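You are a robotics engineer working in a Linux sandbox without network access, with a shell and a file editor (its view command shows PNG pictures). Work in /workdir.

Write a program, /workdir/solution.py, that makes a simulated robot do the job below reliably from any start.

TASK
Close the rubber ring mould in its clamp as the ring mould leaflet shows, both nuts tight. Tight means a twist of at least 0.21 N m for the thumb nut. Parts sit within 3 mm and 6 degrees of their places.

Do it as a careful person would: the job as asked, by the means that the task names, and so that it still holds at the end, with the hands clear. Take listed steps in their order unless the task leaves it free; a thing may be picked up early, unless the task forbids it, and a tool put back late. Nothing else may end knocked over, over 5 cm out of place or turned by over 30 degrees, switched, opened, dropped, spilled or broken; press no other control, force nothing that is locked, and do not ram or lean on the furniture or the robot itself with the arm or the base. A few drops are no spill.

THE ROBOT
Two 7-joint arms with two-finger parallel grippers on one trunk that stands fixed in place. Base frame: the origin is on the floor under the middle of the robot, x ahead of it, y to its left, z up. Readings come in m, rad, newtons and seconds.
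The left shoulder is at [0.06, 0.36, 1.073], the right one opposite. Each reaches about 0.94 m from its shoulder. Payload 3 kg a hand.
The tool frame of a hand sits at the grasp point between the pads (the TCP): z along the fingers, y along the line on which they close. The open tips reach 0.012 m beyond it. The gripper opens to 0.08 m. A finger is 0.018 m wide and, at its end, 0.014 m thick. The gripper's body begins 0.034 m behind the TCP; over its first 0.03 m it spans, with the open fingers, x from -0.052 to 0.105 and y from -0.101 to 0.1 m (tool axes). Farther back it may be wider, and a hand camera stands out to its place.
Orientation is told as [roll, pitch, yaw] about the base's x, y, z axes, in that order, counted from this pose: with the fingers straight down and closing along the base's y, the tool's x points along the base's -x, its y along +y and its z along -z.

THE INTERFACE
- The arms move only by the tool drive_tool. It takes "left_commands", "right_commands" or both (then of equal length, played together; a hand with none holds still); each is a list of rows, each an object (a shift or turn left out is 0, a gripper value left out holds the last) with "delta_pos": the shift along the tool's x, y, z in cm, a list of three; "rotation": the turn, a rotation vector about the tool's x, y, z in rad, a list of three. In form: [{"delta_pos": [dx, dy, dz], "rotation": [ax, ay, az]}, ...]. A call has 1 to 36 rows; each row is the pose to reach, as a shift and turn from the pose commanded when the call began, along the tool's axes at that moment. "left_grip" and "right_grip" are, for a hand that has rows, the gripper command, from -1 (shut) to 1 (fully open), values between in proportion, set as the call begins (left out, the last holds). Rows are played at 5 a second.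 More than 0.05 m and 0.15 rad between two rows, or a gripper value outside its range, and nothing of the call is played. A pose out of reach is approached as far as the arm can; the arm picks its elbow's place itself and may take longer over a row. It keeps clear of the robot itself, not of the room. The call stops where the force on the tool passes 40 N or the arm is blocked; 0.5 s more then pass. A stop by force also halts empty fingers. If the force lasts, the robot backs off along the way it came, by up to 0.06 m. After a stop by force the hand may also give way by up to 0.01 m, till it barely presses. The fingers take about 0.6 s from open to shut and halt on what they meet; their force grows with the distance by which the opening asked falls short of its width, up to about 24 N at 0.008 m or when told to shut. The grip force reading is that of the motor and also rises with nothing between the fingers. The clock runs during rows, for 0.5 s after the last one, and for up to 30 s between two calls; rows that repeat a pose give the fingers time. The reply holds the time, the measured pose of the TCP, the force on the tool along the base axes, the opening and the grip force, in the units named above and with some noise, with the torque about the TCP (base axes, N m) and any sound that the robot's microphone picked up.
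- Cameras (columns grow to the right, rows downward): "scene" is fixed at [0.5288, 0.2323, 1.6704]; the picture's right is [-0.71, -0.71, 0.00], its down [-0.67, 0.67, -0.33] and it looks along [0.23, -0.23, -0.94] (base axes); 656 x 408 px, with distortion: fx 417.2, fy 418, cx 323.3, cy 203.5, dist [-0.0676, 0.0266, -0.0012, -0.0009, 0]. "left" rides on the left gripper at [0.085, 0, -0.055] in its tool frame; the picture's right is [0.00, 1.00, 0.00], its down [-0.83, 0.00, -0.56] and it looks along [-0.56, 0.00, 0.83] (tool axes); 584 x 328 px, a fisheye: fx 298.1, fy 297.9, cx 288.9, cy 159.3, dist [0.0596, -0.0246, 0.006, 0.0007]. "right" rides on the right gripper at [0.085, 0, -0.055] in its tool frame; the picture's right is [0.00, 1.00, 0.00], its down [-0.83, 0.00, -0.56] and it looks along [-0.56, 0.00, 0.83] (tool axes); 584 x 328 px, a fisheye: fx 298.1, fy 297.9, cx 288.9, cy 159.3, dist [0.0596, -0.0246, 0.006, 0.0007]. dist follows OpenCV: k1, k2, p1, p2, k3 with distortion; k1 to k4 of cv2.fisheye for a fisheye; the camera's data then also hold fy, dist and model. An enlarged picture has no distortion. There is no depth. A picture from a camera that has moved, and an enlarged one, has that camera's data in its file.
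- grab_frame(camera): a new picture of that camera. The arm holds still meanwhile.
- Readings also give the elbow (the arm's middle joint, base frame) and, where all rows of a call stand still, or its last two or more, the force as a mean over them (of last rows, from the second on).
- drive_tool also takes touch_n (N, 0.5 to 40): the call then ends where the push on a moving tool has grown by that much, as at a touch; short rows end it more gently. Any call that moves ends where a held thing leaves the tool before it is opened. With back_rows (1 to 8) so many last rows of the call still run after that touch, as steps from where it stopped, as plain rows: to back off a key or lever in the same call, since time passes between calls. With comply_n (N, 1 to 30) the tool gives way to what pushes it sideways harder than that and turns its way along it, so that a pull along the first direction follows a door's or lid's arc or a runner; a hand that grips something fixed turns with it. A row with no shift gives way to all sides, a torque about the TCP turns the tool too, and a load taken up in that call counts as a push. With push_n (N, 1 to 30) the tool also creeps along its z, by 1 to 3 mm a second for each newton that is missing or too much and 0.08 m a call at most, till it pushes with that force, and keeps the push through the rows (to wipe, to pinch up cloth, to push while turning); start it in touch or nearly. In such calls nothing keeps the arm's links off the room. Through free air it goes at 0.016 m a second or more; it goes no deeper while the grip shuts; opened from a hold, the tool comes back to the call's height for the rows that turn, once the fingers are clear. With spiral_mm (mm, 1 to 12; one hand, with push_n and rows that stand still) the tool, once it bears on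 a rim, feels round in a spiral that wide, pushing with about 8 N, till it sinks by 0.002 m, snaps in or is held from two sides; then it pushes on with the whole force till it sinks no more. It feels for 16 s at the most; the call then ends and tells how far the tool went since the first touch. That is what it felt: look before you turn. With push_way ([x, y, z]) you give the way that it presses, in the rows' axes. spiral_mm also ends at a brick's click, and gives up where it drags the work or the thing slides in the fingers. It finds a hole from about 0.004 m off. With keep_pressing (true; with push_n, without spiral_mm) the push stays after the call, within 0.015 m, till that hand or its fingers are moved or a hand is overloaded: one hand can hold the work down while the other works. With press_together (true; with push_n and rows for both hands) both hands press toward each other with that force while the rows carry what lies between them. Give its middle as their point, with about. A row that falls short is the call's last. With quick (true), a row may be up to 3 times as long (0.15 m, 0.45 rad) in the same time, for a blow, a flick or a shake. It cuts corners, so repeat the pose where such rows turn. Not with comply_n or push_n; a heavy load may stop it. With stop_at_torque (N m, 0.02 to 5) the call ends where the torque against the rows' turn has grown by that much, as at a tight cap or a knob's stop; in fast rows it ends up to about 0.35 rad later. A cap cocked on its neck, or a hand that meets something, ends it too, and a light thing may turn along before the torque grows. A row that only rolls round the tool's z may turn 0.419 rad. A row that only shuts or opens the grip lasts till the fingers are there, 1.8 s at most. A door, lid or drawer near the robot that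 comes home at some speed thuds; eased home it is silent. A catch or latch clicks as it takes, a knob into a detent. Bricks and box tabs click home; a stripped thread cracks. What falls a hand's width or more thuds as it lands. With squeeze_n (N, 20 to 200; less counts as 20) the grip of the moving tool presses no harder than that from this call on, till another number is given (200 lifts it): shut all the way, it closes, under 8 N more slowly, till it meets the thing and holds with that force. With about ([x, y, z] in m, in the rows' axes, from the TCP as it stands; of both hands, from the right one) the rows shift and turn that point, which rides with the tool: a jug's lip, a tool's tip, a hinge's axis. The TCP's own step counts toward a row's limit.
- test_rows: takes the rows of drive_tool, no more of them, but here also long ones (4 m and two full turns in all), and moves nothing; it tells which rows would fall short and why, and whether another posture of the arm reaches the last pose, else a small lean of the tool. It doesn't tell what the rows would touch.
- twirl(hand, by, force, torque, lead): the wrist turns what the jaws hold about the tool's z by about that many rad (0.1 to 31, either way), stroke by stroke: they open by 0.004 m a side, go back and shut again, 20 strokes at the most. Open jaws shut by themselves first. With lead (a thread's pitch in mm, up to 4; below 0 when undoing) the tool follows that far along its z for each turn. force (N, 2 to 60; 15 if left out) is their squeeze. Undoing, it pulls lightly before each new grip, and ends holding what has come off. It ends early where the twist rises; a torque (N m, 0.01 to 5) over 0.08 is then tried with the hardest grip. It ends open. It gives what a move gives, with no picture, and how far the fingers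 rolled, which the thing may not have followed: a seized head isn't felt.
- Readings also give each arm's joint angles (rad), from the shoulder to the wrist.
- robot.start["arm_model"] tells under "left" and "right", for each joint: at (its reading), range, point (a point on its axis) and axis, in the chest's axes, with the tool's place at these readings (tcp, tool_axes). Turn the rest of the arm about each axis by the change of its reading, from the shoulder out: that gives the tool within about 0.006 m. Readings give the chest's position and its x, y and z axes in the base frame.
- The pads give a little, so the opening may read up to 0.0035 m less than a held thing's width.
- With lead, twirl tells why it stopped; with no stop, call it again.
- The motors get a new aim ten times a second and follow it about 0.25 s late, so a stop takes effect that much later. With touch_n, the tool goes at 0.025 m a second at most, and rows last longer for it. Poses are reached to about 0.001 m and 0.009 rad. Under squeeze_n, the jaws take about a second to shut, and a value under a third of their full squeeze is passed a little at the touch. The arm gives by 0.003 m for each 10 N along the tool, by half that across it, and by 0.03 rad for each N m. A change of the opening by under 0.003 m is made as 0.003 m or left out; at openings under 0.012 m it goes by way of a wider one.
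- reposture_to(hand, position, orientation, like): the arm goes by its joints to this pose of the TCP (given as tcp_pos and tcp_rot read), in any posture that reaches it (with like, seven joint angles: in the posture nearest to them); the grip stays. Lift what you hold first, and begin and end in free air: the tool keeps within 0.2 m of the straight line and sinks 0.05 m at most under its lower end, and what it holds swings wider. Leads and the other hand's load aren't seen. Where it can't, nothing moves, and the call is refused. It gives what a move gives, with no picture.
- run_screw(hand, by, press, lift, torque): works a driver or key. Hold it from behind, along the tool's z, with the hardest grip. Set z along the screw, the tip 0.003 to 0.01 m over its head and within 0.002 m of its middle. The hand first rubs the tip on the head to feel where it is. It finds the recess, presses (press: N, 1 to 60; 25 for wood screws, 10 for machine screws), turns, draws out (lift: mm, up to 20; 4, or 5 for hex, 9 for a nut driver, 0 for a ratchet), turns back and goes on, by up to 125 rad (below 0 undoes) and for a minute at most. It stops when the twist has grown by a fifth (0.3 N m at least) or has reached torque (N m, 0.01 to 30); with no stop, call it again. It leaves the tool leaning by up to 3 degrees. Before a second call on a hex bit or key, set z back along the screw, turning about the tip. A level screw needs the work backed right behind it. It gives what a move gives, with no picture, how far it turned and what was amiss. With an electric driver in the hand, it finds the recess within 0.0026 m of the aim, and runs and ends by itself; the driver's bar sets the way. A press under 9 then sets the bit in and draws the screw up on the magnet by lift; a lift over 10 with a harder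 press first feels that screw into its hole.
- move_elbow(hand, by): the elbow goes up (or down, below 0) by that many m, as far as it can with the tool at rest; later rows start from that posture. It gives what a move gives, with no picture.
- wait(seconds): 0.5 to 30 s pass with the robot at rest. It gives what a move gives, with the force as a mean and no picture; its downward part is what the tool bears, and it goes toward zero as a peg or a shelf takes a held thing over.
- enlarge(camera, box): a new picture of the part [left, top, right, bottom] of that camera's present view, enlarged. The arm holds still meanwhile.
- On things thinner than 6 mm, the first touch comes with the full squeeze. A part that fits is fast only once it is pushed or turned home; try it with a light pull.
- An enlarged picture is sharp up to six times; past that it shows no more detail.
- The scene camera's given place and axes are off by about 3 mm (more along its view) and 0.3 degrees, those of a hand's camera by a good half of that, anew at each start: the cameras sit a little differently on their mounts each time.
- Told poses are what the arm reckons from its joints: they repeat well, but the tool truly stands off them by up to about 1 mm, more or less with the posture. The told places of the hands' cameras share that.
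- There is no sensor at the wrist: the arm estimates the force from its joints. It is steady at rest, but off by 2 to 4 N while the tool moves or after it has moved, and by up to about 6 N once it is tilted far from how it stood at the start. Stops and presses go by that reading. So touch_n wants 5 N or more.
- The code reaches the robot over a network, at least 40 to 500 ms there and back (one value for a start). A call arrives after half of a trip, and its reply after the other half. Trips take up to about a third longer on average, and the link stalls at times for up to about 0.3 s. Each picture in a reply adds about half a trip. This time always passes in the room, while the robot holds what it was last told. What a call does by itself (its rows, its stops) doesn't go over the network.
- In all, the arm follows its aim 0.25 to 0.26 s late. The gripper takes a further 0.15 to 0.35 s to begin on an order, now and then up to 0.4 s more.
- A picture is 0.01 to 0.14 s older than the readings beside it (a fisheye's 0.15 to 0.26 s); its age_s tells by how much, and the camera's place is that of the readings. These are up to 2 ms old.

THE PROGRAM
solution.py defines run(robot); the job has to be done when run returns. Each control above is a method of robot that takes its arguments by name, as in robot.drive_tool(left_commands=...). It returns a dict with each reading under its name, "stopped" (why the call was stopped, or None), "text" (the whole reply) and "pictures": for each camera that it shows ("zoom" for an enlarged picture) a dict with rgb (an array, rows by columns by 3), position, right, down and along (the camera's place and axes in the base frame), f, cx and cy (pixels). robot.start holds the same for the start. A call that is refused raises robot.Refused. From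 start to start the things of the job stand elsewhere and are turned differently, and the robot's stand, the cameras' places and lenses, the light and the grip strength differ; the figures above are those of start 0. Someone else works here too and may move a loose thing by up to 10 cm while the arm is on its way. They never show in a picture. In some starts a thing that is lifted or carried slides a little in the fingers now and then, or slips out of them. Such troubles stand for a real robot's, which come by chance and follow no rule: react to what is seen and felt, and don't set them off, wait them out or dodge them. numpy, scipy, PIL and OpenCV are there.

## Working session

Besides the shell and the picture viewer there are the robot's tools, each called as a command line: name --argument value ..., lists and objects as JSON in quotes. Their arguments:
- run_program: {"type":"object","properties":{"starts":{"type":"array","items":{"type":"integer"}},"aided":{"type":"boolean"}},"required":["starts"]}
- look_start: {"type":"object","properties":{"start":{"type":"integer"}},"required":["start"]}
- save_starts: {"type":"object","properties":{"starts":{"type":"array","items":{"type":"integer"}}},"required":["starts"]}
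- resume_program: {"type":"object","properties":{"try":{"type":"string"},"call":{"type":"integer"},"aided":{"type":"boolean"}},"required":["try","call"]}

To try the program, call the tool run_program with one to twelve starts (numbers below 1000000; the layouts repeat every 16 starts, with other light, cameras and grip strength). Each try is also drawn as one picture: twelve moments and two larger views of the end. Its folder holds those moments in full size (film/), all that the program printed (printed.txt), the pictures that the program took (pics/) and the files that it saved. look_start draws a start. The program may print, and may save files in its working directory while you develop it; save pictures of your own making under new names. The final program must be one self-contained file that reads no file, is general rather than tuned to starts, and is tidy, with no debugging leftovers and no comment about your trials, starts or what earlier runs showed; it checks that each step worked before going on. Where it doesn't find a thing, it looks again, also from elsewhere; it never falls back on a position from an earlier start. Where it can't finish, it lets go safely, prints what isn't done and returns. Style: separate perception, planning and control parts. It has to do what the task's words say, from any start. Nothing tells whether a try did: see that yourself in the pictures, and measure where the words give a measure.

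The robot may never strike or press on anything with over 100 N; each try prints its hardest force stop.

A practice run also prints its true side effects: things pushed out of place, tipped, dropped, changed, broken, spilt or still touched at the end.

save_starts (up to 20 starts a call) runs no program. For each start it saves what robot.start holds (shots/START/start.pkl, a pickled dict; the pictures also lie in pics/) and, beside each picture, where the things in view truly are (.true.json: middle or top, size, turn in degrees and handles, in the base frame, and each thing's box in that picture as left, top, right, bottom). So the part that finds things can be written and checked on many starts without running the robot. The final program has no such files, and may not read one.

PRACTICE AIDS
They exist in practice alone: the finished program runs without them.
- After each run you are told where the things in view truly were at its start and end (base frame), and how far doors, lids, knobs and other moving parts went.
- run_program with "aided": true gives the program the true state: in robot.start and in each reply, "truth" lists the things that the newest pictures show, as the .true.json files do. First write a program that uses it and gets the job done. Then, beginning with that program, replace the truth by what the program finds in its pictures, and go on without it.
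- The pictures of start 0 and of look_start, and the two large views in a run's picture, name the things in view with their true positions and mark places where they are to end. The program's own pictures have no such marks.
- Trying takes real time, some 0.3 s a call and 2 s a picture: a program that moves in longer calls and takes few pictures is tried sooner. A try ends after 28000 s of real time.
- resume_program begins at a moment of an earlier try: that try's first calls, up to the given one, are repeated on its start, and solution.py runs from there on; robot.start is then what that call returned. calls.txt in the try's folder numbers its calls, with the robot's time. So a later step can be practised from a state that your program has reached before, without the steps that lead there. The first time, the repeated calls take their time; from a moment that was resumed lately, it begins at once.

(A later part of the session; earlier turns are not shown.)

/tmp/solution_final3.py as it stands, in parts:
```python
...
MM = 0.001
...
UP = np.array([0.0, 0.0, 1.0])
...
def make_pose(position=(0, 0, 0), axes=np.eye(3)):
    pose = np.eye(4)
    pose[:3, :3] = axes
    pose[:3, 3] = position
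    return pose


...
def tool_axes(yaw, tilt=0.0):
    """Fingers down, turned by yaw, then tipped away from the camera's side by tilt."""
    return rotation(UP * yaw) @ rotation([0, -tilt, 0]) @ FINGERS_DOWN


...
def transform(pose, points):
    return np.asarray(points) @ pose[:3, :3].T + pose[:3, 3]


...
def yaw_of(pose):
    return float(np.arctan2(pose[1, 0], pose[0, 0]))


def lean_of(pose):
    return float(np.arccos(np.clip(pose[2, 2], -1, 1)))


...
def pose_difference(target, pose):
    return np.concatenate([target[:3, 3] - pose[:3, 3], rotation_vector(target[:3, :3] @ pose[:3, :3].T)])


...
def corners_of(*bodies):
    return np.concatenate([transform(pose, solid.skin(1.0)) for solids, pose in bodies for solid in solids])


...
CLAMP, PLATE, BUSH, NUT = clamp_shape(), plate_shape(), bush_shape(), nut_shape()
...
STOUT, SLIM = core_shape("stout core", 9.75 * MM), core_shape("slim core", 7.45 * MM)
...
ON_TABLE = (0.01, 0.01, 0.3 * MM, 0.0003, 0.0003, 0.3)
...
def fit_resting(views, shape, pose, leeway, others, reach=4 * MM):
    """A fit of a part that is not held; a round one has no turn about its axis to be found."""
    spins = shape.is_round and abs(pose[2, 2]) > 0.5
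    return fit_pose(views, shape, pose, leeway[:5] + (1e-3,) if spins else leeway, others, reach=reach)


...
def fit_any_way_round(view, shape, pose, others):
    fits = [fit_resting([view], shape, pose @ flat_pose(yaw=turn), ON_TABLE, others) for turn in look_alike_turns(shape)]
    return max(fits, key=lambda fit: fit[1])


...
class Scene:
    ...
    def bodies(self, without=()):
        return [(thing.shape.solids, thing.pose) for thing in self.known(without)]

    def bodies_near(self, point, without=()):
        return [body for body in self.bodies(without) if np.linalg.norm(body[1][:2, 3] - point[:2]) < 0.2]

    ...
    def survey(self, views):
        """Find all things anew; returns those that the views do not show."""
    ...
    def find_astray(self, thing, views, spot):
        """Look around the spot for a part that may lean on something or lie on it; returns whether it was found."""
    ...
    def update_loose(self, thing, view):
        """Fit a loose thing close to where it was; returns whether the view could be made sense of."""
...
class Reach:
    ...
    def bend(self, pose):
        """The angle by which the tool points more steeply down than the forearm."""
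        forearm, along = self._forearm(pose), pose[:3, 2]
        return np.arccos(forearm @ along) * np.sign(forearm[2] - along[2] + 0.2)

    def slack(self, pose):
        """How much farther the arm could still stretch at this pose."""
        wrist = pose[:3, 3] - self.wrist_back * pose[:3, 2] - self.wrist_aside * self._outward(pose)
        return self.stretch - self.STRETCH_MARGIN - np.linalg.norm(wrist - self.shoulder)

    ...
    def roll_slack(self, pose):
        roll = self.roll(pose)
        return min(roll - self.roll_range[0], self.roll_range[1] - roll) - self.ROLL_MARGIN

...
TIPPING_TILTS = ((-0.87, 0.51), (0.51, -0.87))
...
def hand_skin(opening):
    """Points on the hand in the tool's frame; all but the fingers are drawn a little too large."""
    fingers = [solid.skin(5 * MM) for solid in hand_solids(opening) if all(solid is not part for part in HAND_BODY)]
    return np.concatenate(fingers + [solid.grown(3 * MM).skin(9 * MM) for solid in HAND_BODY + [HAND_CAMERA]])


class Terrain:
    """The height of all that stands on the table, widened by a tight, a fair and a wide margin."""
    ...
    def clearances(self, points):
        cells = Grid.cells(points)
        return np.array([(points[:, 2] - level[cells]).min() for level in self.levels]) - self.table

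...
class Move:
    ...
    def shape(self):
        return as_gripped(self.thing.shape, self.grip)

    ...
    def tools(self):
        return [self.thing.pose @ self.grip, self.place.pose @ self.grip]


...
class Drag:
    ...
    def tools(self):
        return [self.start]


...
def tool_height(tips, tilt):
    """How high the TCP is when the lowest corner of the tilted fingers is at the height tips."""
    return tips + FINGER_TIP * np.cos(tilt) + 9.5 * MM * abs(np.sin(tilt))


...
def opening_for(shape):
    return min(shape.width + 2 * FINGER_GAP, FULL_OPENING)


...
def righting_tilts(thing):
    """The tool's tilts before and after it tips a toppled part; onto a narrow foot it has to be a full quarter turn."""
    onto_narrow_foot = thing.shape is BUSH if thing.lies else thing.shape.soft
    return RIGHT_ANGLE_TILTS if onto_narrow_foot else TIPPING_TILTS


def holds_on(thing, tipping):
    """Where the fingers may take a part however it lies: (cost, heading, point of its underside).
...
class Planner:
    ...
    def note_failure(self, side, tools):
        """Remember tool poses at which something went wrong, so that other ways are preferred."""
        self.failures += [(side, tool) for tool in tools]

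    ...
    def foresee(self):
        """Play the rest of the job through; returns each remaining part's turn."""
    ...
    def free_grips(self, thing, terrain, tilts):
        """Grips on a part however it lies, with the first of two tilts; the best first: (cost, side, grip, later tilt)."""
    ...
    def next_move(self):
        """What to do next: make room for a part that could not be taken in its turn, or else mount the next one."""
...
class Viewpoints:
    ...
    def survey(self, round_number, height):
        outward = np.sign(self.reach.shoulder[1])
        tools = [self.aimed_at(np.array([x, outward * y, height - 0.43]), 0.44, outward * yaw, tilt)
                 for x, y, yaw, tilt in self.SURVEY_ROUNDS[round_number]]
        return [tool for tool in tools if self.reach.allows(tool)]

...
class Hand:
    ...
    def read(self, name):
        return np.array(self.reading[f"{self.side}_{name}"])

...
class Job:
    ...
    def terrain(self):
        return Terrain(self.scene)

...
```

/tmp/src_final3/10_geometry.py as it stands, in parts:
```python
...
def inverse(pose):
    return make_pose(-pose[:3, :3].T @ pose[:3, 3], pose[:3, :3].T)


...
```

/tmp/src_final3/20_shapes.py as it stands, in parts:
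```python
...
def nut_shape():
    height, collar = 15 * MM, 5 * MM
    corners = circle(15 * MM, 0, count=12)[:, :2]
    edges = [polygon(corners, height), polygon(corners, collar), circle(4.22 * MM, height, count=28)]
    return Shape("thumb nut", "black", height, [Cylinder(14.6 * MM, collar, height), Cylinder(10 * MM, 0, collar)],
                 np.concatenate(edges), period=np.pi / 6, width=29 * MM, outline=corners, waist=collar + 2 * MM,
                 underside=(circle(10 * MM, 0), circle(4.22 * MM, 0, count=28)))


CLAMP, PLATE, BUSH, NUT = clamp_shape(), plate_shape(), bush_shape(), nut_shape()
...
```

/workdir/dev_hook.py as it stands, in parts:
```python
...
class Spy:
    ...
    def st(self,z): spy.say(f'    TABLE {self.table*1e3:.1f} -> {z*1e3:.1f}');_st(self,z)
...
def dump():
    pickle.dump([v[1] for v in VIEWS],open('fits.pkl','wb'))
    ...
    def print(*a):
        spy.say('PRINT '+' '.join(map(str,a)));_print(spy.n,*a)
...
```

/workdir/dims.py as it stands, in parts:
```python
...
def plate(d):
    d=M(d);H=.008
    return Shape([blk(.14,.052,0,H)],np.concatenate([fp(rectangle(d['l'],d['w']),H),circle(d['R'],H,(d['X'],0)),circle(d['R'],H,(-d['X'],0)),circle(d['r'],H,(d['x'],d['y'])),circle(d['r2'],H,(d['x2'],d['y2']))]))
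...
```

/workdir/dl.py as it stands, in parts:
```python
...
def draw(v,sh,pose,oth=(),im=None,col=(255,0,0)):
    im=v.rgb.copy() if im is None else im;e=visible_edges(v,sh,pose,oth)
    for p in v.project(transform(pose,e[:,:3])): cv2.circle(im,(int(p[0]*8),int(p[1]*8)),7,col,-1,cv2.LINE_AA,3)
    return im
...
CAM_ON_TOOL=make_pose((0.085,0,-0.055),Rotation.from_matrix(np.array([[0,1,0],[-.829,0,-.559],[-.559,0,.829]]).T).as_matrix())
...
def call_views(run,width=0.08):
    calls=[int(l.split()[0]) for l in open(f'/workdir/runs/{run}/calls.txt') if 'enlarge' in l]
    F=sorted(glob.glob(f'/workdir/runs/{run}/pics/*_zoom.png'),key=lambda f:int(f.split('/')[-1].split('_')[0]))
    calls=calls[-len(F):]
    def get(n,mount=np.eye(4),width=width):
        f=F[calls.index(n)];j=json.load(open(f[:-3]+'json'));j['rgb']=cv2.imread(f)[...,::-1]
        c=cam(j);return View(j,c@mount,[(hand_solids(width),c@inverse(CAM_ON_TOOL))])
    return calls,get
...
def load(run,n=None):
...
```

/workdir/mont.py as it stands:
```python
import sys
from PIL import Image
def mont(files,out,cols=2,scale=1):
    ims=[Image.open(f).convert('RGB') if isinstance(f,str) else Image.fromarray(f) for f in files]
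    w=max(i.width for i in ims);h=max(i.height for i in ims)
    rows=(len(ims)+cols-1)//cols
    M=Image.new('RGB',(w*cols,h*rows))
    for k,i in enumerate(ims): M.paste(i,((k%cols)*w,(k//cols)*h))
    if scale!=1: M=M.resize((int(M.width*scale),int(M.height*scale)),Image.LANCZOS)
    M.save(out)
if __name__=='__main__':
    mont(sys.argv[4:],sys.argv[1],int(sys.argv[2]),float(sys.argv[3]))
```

View /workdir/v/a.png

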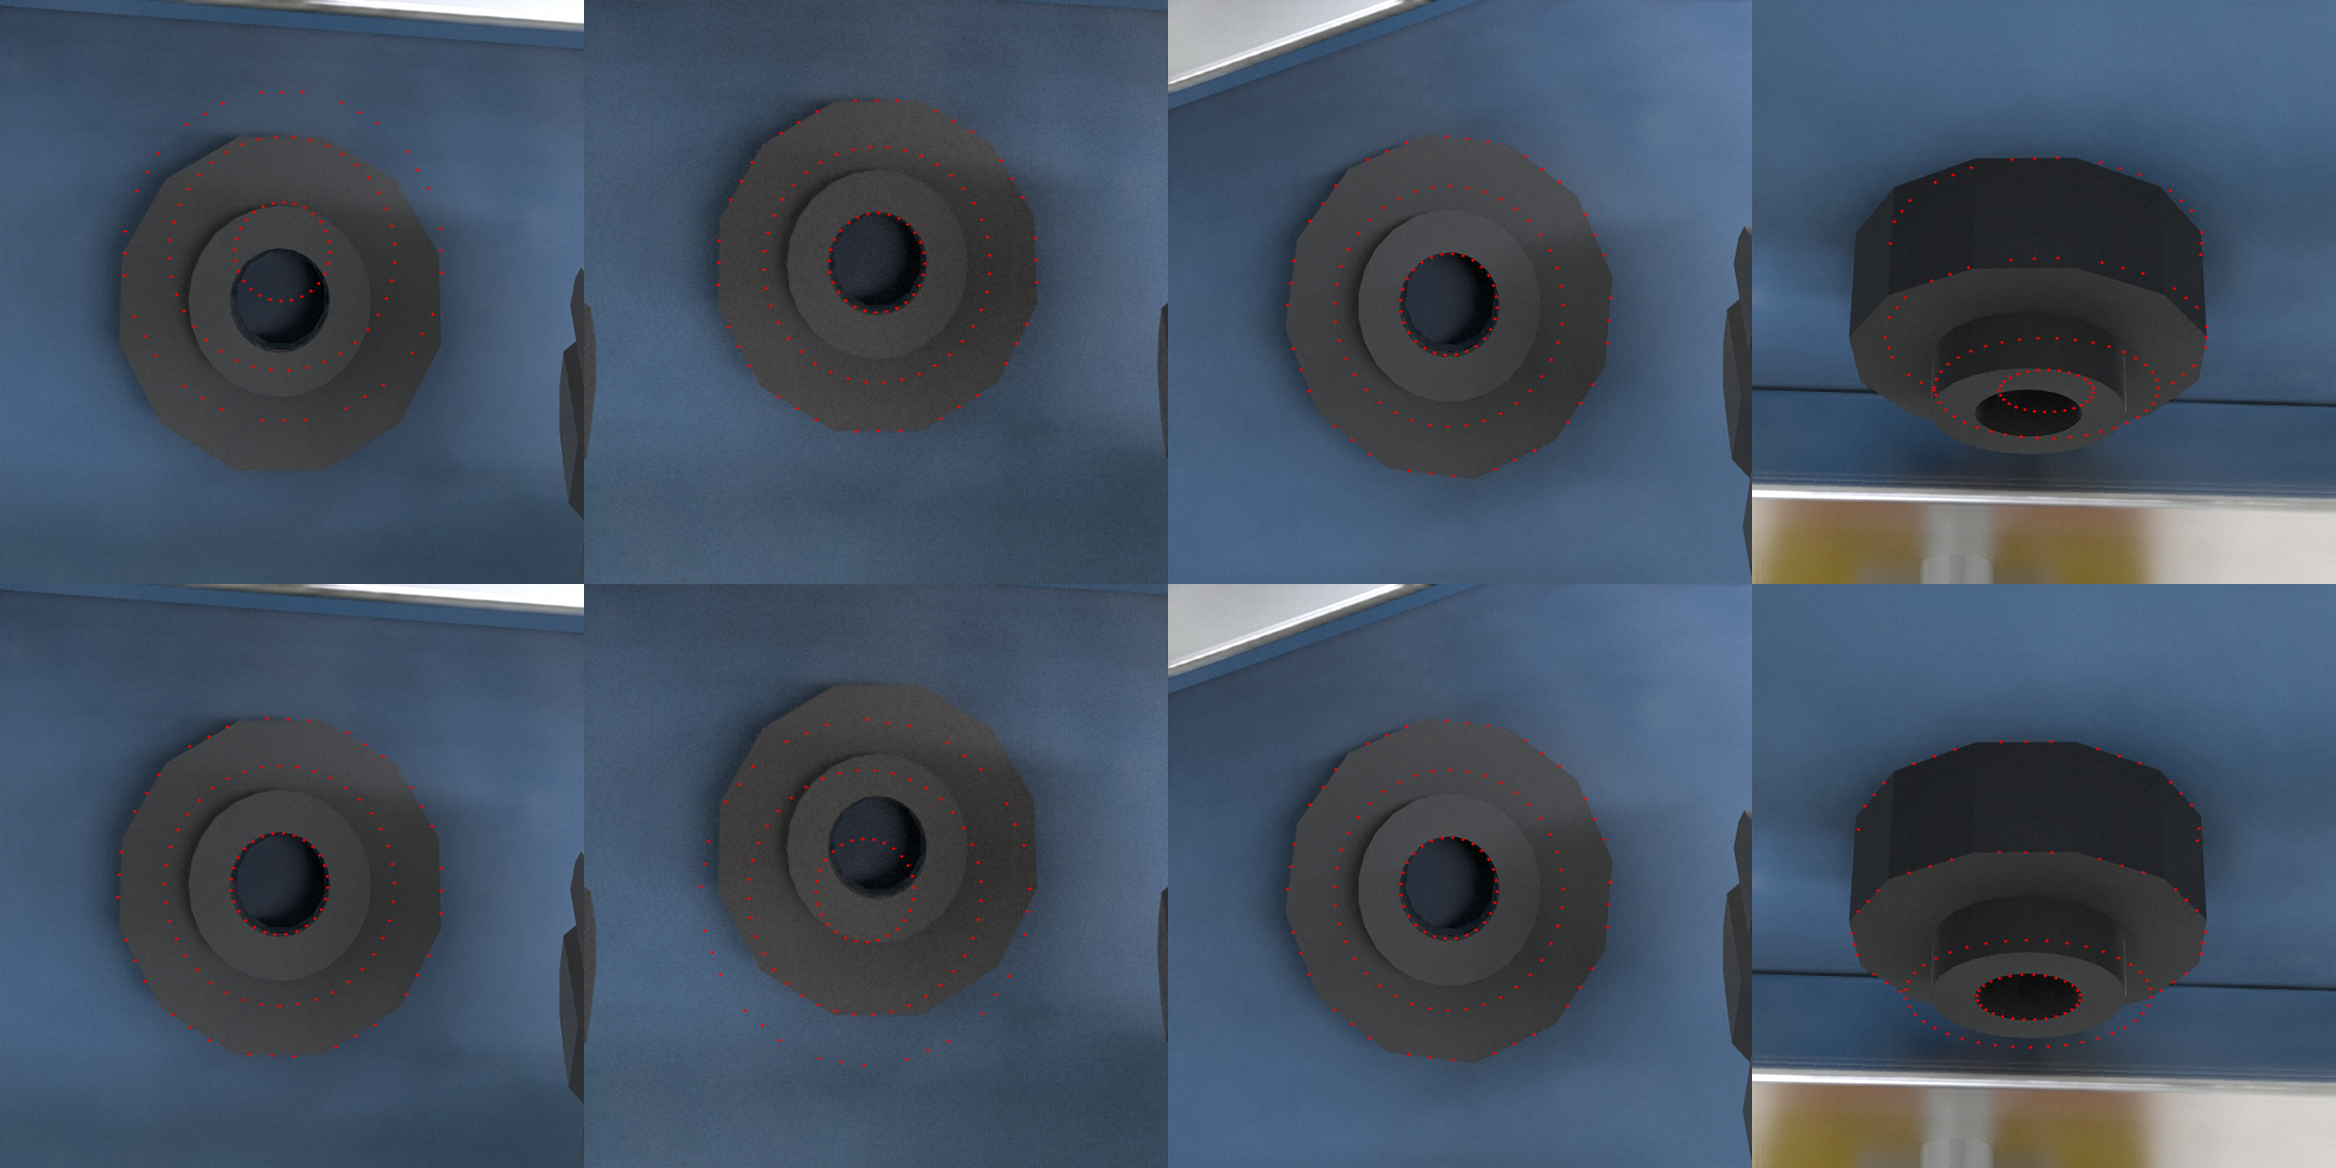

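```bash
cd /workdir && sed -i 's/Cylinder(10 \* MM, 0, collar)\]/Cylinder(8 * MM, 0, collar)]/; s/underside=(circle(10 \* MM, 0), circle(4.22/underside=(circle(7.95 * MM, 0), circle(4.22/' src/20_shapes.py && grep -n "collar" src/20_shapes.py && cat > /tmp/w3.py <<'E'
exec(open('/workdir/dl.py').read())
sc,P,_=load('075_start177',209)
S=pickle.loads(zlib.decompress(open('/workdir/runs/075_start177/states.z','rb').read()));st=pickle.loads(zlib.decompress(S[209]))
calls,g=call_views('074_start177')
M=st['mounts']
sv=[g(420,M['right']),g(422,M['right']),g(425,M['left']),g(427,M['left'])]
sc.survey(sv)
nut=[n for n in sc.nuts if n not in sc.mounted][0]
ims=[]
vs=[g(c,M['left']) for c in (429,431,433,435,437,439)]
print(sc.find_astray(nut,vs,np.array([.54,.02,sc.table+.024])),nut.middle*1e3,np.degrees(lean_of(nut.pose)))
p1=nut.pose
for c,side in((443,'right'),(471,'left'),(499,'right'),(527,'right')):
    v=g(c,M[side],0.037);oth=sc.bodies_near(nut.position,[nut])
    f=fit_any_way_round(v,NUT,nut.pose,oth)
    print(c,f[1],pose_difference(f[0],nut.pose)[:3]*1e3)
    ims.append(draw(v,NUT,f[0],oth))
for side in('left','right'):
    vs=[g(c,M[side]) for c in (540,542,544,546,548)]
    ok=sc.find_astray(nut,vs,np.array([.476,.018,sc.table+.024]))
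    print(side,ok,nut.middle*1e3,np.degrees(lean_of(nut.pose)),np.degrees(nut.heading))
    if ok:
        for v in vs[:3]+[g(552,M[side],.037)]: ims.append(draw(v,NUT,nut.pose))
pickle.dump((p1,nut.pose,[t.pose for t in [sc.clamp]+sc.parts],sc.clutter,sc.bare),open('/tmp/nut177.pkl','wb'))
mont(ims,'v/a.png',4,.7)
turn=P.foresee()[0]
print([(round(c,2),s,round(l,2)) for c,s,gr,l in P.free_grips(nut,turn.terrain,righting_tilts(nut))])
for (awkward,heading,spot),(tilt,later),tn in itertools.product(holds_on(nut,True),TIPPING_TILTS,(0,np.pi)):
    top=corners_of((NUT.solids,nut.pose))[:,2].max()
    height=max(max(spot[2],sc.table)+tool_height(2*MM,tilt),top-20*MM)
    tool=make_pose((*spot[:2],height),tool_axes(heading+tn,tilt))
    if (tilt>later)==(tn>0):
      for side,r in P.reaches.items():
        print(tilt,tn,side,round(r.slack(tool),3),round(r.roll_slack(tool),2),round(r.bend(tool),2),turn.terrain.clearances(transform(tool,hand_skin(.037)))*1e3)
E
python /tmp/w3.py
```

```text
119:    height, collar = 15 * MM, 5 * MM
121:    edges = [polygon(corners, height), polygon(corners, collar), circle(4.22 * MM, height, count=28)]
122:    return Shape("thumb nut", "black", height, [Cylinder(14.6 * MM, collar, height), Cylinder(8 * MM, 0, collar)],
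123:                 np.concatenate(edges), period=np.pi / 6, width=29 * MM, outline=corners, waist=collar + 2 * MM,
True [548.59  23.56 747.48] 179.81471374657855
443 0.8461538553237915 [-0.47 -0.42  1.08]
471 0.8592358827590942 [-0.06 -0.03  0.92]
499 0.7964800596237183 [-0.29 -0.25  0.79]
527 0.8982919454574585 [-0.88 -0.38  0.7 ]
left True [475.61  18.58 753.86] 90.08412147419295 -74.57964583781806
right False [475.61  18.58 753.86] 90.08412147419295 -74.57964583781806
[]
-0.87 0 right 0.248 0.61 1.09 [-34.22 -34.22 -46.87]
-0.87 0 left 0.085 2.27 1.87 [-34.22 -34.22 -46.87]
0.51 3.141592653589793 right 0.25 1.83 1.02 [-20.14 -23.7  -39.16]
0.51 3.141592653589793 left 0.155 -0.21 1.58 [-20.14 -23.7  -39.16]
```

View /workdir/v/a.png

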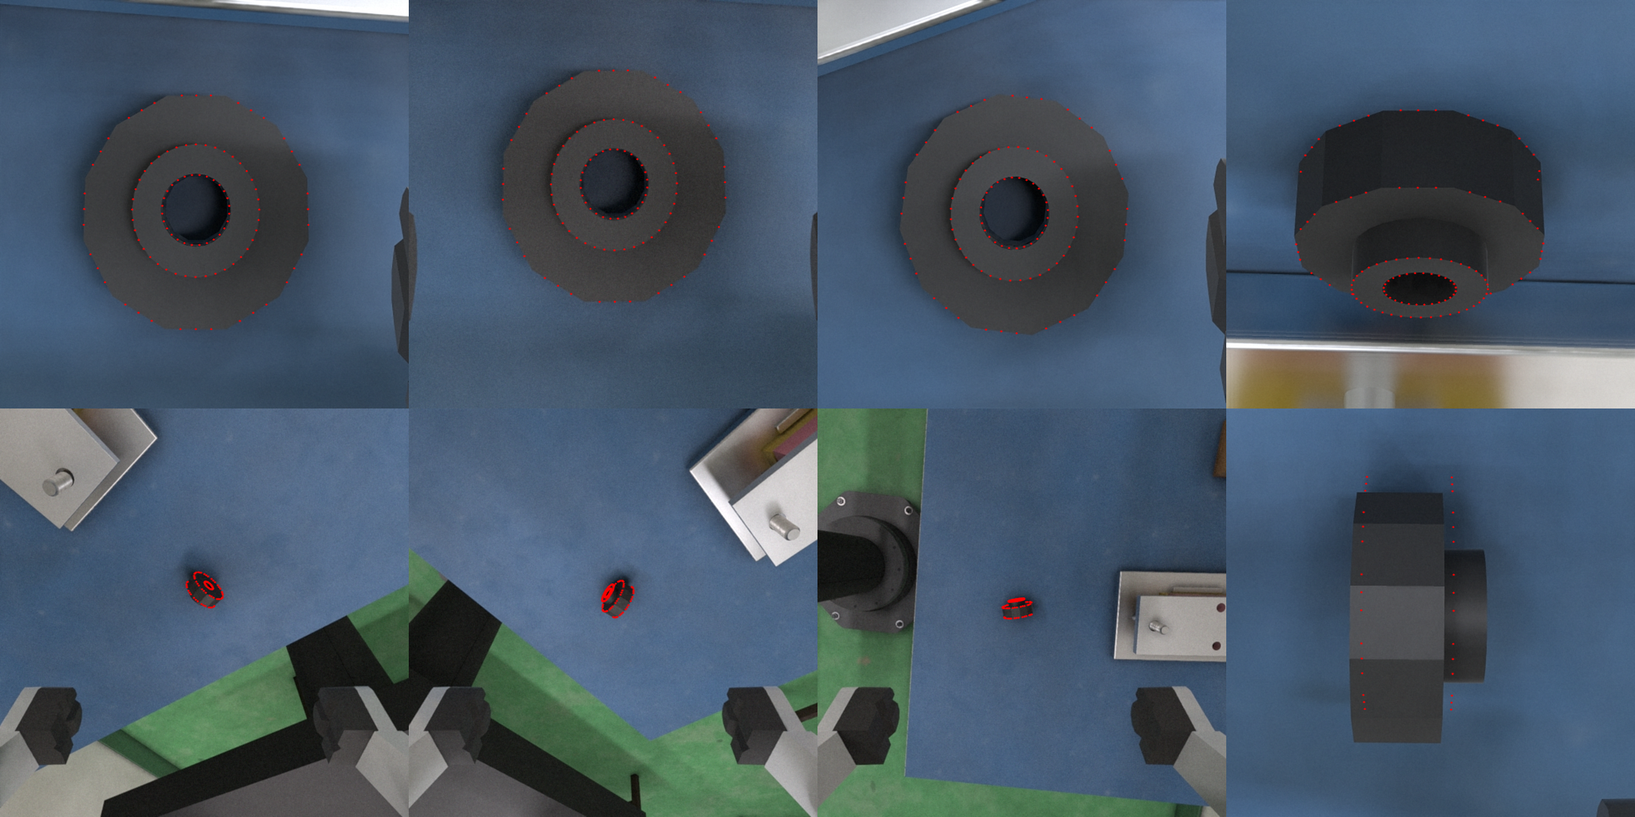

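```bash
cd /workdir && grep -n "def is_upright" -A3 src/10_geometry.py; grep -n "def lean_of" -A3 src/10_geometry.py; grep -n "def corners_of" -A4 src/10_geometry.py; cat > /tmp/w1.py <<'E'
exec(open('/workdir/dl.py').read())
calls,g=call_views('074_start177')
for c in calls:
    if 105<=c<=345:
        v=g(c);t=v.camera@inverse(CAM_ON_TOOL);print(c,(t[:3,3]*1e3).round(),round(np.pi-lean_of(t),2),end=' | ')
E
python /tmp/w1.py; ls runs/074_start177/film
```

```text
63:def is_upright(pose):
64-    return pose[2, 2] > 0.5
65-
66-
59:def lean_of(pose):
60-    return float(np.arccos(np.clip(pose[2, 2], -1, 1)))
61-
62-
160:def corners_of(*bodies):
161-    return np.concatenate([transform(pose, solid.skin(1.0)) for solids, pose in bodies for solid in solids])
162-
163-
164-def line(start, end, spacing=2 * MM):
106 [657.  26. 771.] 0.01 | 110 [657.  26. 815.] 0.01 | 112 [623. 294. 809.] 0.01 | 118 [661.  89. 834.] 0.0 | 120 [665.  28. 807.] 0.01 | 124 [666.  27. 784.] 0.01 | 129 [666.  27. 829.] 0.01 | 134 [504. -87. 808.] 0.0 | 139 [ 519. -159. 1089.] 0.47 | 141 [ 696. -160. 1082.] 0.3 | 144 [ 519.  160. 1088.] 0.48 | 146 [ 697.  160. 1083.] 0.3 | 148 [594.  47. 876.] 0.1 | 150 [703. 160. 908.] 0.0 | 152 [670. 219. 908.] 0.01 | 154 [660. 162. 965.] 0.45 | 156 [609. 188. 908.] 0.01 | 158 [638. 125. 908.] 0.0 | 161 [476. -46. 907.] 0.01 | 163 [ 462. -113.  908.] 0.01 | 165 [506. -77. 964.] 0.45 | 167 [ 529. -130.  908.] 0.0 | 169 [547. -63. 907.] 0.01 | 171 [452. -35. 804.] 0.65 | 179 [ 520. -161. 1089.] 0.48 | 181 [ 697. -161. 1083.] 0.29 | 185 [ 519.  159. 1088.] 0.47 | 187 [ 696.  161. 1082.] 0.3 | 190 [ 714.  -40. 1057.] 0.04 | 192 [ 588. -340. 1089.] 0.45 | 194 [ 561.   28. 1085.] 0.35 | 197 [ 715.   40. 1057.] 0.05 | 199 [ 589.  340. 1089.] 0.45 | 201 [ 560.  -28. 1085.]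 0.35 | 203 [594.  47. 876.] 0.1 | 206 [420.   8. 908.] 0.01 | 208 [416. -63. 908.] 0.01 | 210 [454. -19. 964.] 0.45 | 212 [485. -69. 909.] 0.0 | 214 [493.   0. 908.] 0.0 | 218 [450. -35. 804.] 0.65 | 226 [ 518. -160. 1089.] 0.48 | 228 [ 696. -160. 1084.] 0.29 | 231 [ 519.  159. 1089.] 0.48 | 233 [ 696.  160. 1083.] 0.3 | 236 [ 711.  -38. 1057.] 0.04 | 238 [ 590. -341. 1090.] 0.45 | 240 [ 559.   28. 1084.] 0.35 | 243 [ 712.   39. 1057.] 0.05 | 245 [ 588.  340. 1089.] 0.44 | 247 [ 558.  -28. 1086.] 0.35 | 249 [595.  45. 876.] 0.11 | 253 [425.   3. 909.] 0.01 | 255 [420. -66. 908.] 0.01 | 257 [459. -24. 965.] 0.44 | 259 [489. -73. 908.] 0.0 | 261 [498.  -4. 908.] 0.01 | 263 [452. -34. 804.] 0.49 | 271 [ 519. -161. 1090.] 0.48 | 273 [ 696. -160. 1083.] 0.3 | 276 [ 520.  160. 1089.] 0.47 | 278 [ 696.  160. 1083.] 0.3 | 280 [595.  47. 875.] 0.1 | 282 [704. 159. 908.] 0.0 | 284 [670. 219. 907.] 0.01 | 286 [660. 162. 965.] 0.45 | 288 [609. 188. 908.] 0.0 | 290 [639. 124. 908.] 0.0 | 293 [420.   3. 906.] 0.01 | 295 [415. -66. 908.] 0.01 | 297 [453. -24. 965.] 0.45 | 299 [483. -72. 909.] 0.0 | 301 [492.  -3. 907.] 0.01 | 305 [451. -36. 804.] 0.49 | 318 [458. -84. 862.] 0.1 | 320 [494. -76. 804.] 0.52 | 332 [ 485. -158.  857.] 0.11 | 334 [ 525. -139.  809.] 0.01 | 340 [628.  85. 865.] 0.01 | 342 [634.  25. 807.] 0.01 | 00_0s.png
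01_49s.png
02_119s.png
03_178s.png
04_258s.png
05_410s.png
06_593s.png
07_921s.png
08_1089s.png
09_1282s.png
10_1586s.png
11_1797s.png
```

```bash
cd /workdir && cat > /tmp/w4.py <<'E'
exec(open('/workdir/dl.py').read())
sc,P,_=load('075_start177',109)
S=pickle.loads(zlib.decompress(open('/workdir/runs/075_start177/states.z','rb').read()));st=pickle.loads(zlib.decompress(S[109]))
calls,g=call_views('074_start177')
M=st['mounts']
print('plate before',sc.plate.position*1e3,np.degrees(yaw_of(sc.plate.pose)))
ims=[]
for a,b,cs,close in((139,144,(161,163,165,167,169),171),(179,185,(206,208,210,212,214),218),(226,231,(253,255,257,259,261),263),(271,276,(293,295,297,299,301),305)):
    sv=[g(a,M['right']),g(a+2,M['right']),g(b,M['left']),g(b+2,M['left'])]
    print([t.name for t in sc.survey(sv)],'plate',sc.plate.position*1e3,np.degrees(yaw_of(sc.plate.pose)), None if sc.slim.pose is None else sc.slim.position*1e3)
    for side in('right','left'):
        vs=[g(c,M[side]) for c in cs]
        if sc.find_astray(sc.slim,vs,np.array([.46,-.04,sc.table+.024])): break
    print(side,sc.slim.middle*1e3,np.degrees(lean_of(sc.slim.pose)),np.degrees(sc.slim.heading))
    best=None
    for side in('right','left'):
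        v=g(close,M[side],.031);f=fit_any_way_round(v,SLIM,sc.slim.pose,sc.bodies([sc.slim]))
        fp=fit_resting([v],PLATE,sc.plate.pose,ON_TABLE,sc.bodies([sc.plate]))
        d=np.linalg.norm(pose_difference(f[0],sc.slim.pose)[:3]);print(' ',side,f[1],d*1e3,'plate',fp[1],pose_difference(fp[0],sc.plate.pose)[:3]*1e3)
        if best is None or d<best[0]: best=d,v,f
    ims.append(draw(best[1],PLATE,sc.plate.pose,im=draw(best[1],SLIM,best[2][0]),col=(0,255,0)))
    ims.append(draw(vs[0],PLATE,sc.plate.pose,im=draw(vs[0],SLIM,sc.slim.pose),col=(0,255,0)))
    m=P.next_move();print('  move',type(m).__name__,m.side,m.cost,m.tools[0][:3,3]*1e3,np.pi-lean_of(m.tools[0]),m.shape.width, Terrain(sc,[sc.slim]).clearances(transform(m.tools[0],hand_skin(opening_for(m.shape))))*1e3)
    P.note_failure(m.side,m.tools)
mont(ims,'v/a.png',4,.7)
E
python /tmp/w4.py; sed -n '169,178p;216,225p;303,317p' runs/074_start177/calls.txt
```

```text
plate before [468.71  55.34 740.34] 85.35749912097342
[] plate [468.76  55.39 740.34] 85.35271858220817 [655.5  171.82 740.19]
right [454.21 -32.39 747.4 ] 90.16940809035628 -47.14127544116
  right 0.778599739074707 4.840355170196351 plate 0.7906976938247681 [0.27 0.24 0.43]
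  left 0.7822479605674744 5.558440718085274 plate 0.8163265585899353 [2.77 1.34 1.66]
  move Move right 5.889378346516356 [450.85 -35.48 757.5 ] 0.6500000000000008 0.023036907509752243 [ 0.55 -6.14 -6.14]
['slim core'] plate [468.81  55.58 740.35] 85.43737360458773 None
right [454.25 -32.49 747.33] 90.5941149357909 -46.376298309802344
  right 0.609169602394104 3.459760089856979 plate 0.8235294222831726 [-2.43 -0.95 -0.21]
  left 0.7085156440734863 4.861007420797127 plate 0.8235294222831726 [0.27 0.26 0.61]
  move Move left 5.7013846524921785 [450.83 -35.65 757.29] 0.5000000000000009 0.02312687020818807 [ 1.22 -6.15 -6.15]
['slim core'] plate [468.78  55.82 740.31] 85.5254720336283 None
right [454.07 -32.39 747.61] 90.93220634559664 -46.598557081643655
  right 0.6783444285392761 3.6943505761654043 plate 0.795918345451355 [0.28 0.15 0.88]
  left 0.8001168966293335 5.331904532510464 plate 0.7843137383460999 [2.94 1.36 1.79]
  move Move right 6.1256264105574925 [450.67 -35.43 757.29] 0.49999999999999956 0.02320067262503127 [ 1.26 -6.11 -6.11]
[] plate [469.42  55.85 740.35] 85.6027667277293 [655.77 171.68 740.19]
right [454.01 -32.47 747.3 ] 90.83020670805513 -46.22056365798032
  right 0.6865807771682739 2.9221897426096977 plate 0.8095238208770752 [-2.46 -0.58 -1.27]
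  left 0.6259185671806335 3.997609911755252 plate 0.8936170339584351 [ 0.14  0.57 -0.11]
  move Move left 6.30242379475378 [450.65 -35.54 757.29] 0.5000000000000018 0.02317927798226801 [ 1.22 -6.15 -6.15]
169 375.9 s enlarge
170 386.2 s drive_tool
171 386.4 s enlarge
172 387.9 s drive_tool
173 390.6 s drive_tool
174 391.8 s drive_tool
175 394.4 s drive_tool
176 398.6 s drive_tool
177 399.8 s reposture_to
178 403.1 s drive_tool
216 507.7 s reposture_to
217 512.3 s drive_tool
218 512.4 s enlarge
219 514.2 s drive_tool
220 517.0 s drive_tool
221 518.4 s drive_tool
222 521.0 s drive_tool
223 525.3 s drive_tool
224 528.5 s drive_tool
225 529.8 s drive_tool
303 732.5 s reposture_to
304 736.9 s drive_tool
305 737.1 s enlarge
306 738.8 s drive_tool
307 741.5 s drive_tool
308 742.7 s drive_tool
309 744.1 s drive_tool
310 747.5 s drive_tool
311 748.8 s drive_tool
312 750.2 s drive_tool
313 753.4 s drive_tool
314 754.6 s drive_tool
315 756.9 s drive_tool
316 761.6 s drive_tool
317 765.5 s drive_tool
```

View /workdir/v/a.png

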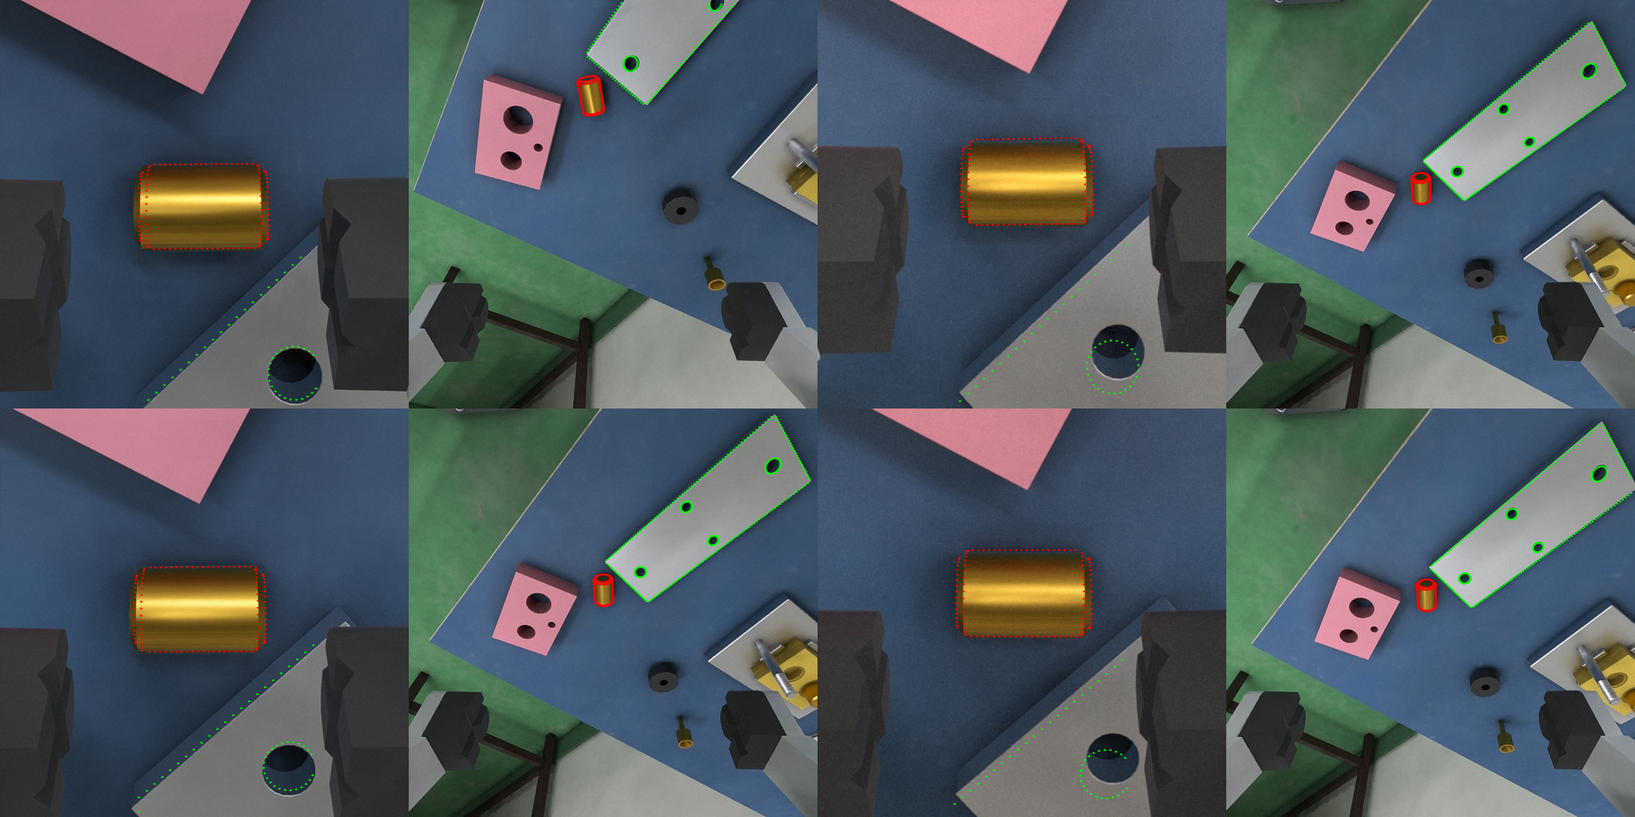

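```bash
cd /workdir && cat > /tmp/w5.py <<'E'
exec(open('/workdir/dl.py').read())
sc,P,_=load('075_start177',109)
S=pickle.loads(zlib.decompress(open('/workdir/runs/075_start177/states.z','rb').read()));st=pickle.loads(zlib.decompress(S[109]))
calls,g=call_views('074_start177')
M=st['mounts']
ims=[]
vs=[g(c,M['right']) for c in (206,208,210,212,214)]
sc.find_astray(sc.slim,vs,np.array([.46,-.04,sc.table+.024]))
print(sc.slim.middle*1e3)
p0=sc.slim.pose
mid=lambda p:transform(p,UP*SLIM.height/2)
for close,side in((171,'right'),(218,'left'),(263,'right'),(305,'left')):
    v=g(close,M[side],.031);oth=sc.bodies([sc.slim])
    f=fit_any_way_round(v,SLIM,p0,oth)
    print(close,f[1],(mid(f[0])-mid(p0))*1e3,np.degrees(pose_difference(f[0],p0)[3:]))
    sc.slim.pose=p0;ok=sc.update_loose(sc.slim,v);print('   upd',ok,(sc.slim.middle-mid(p0))*1e3,np.degrees(pose_difference(sc.slim.pose,p0)[3:]))
    ims.append(draw(v,SLIM,sc.slim.pose,im=draw(v,SLIM,p0),col=(0,255,0)))
mont(ims,'v/a.png',2,1)
E
python /tmp/w5.py
```

```text
[454.25 -32.49 747.33]
171 0.780452311038971 [ 0.53  1.5  -4.53] [ 0.    0.   -0.06]
   upd True [ 0.53  1.5  -4.53] [ 0.    0.   -0.06]
218 0.7085156440734863 [ 0.43  1.6  -4.57] [ 0.    0.   -0.05]
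   upd True [ 0.43  1.6  -4.57] [ 0.    0.   -0.05]
263 0.7261626124382019 [ 0.9   1.89 -3.79] [0.   0.   0.16]
   upd True [ 0.9   1.89 -3.79] [0.   0.   0.16]
305 0.7367098927497864 [ 0.88  2.02 -4.48] [ 0.    0.   -0.02]
   upd True [ 0.88  2.02 -4.48] [ 0.    0.   -0.02]
```

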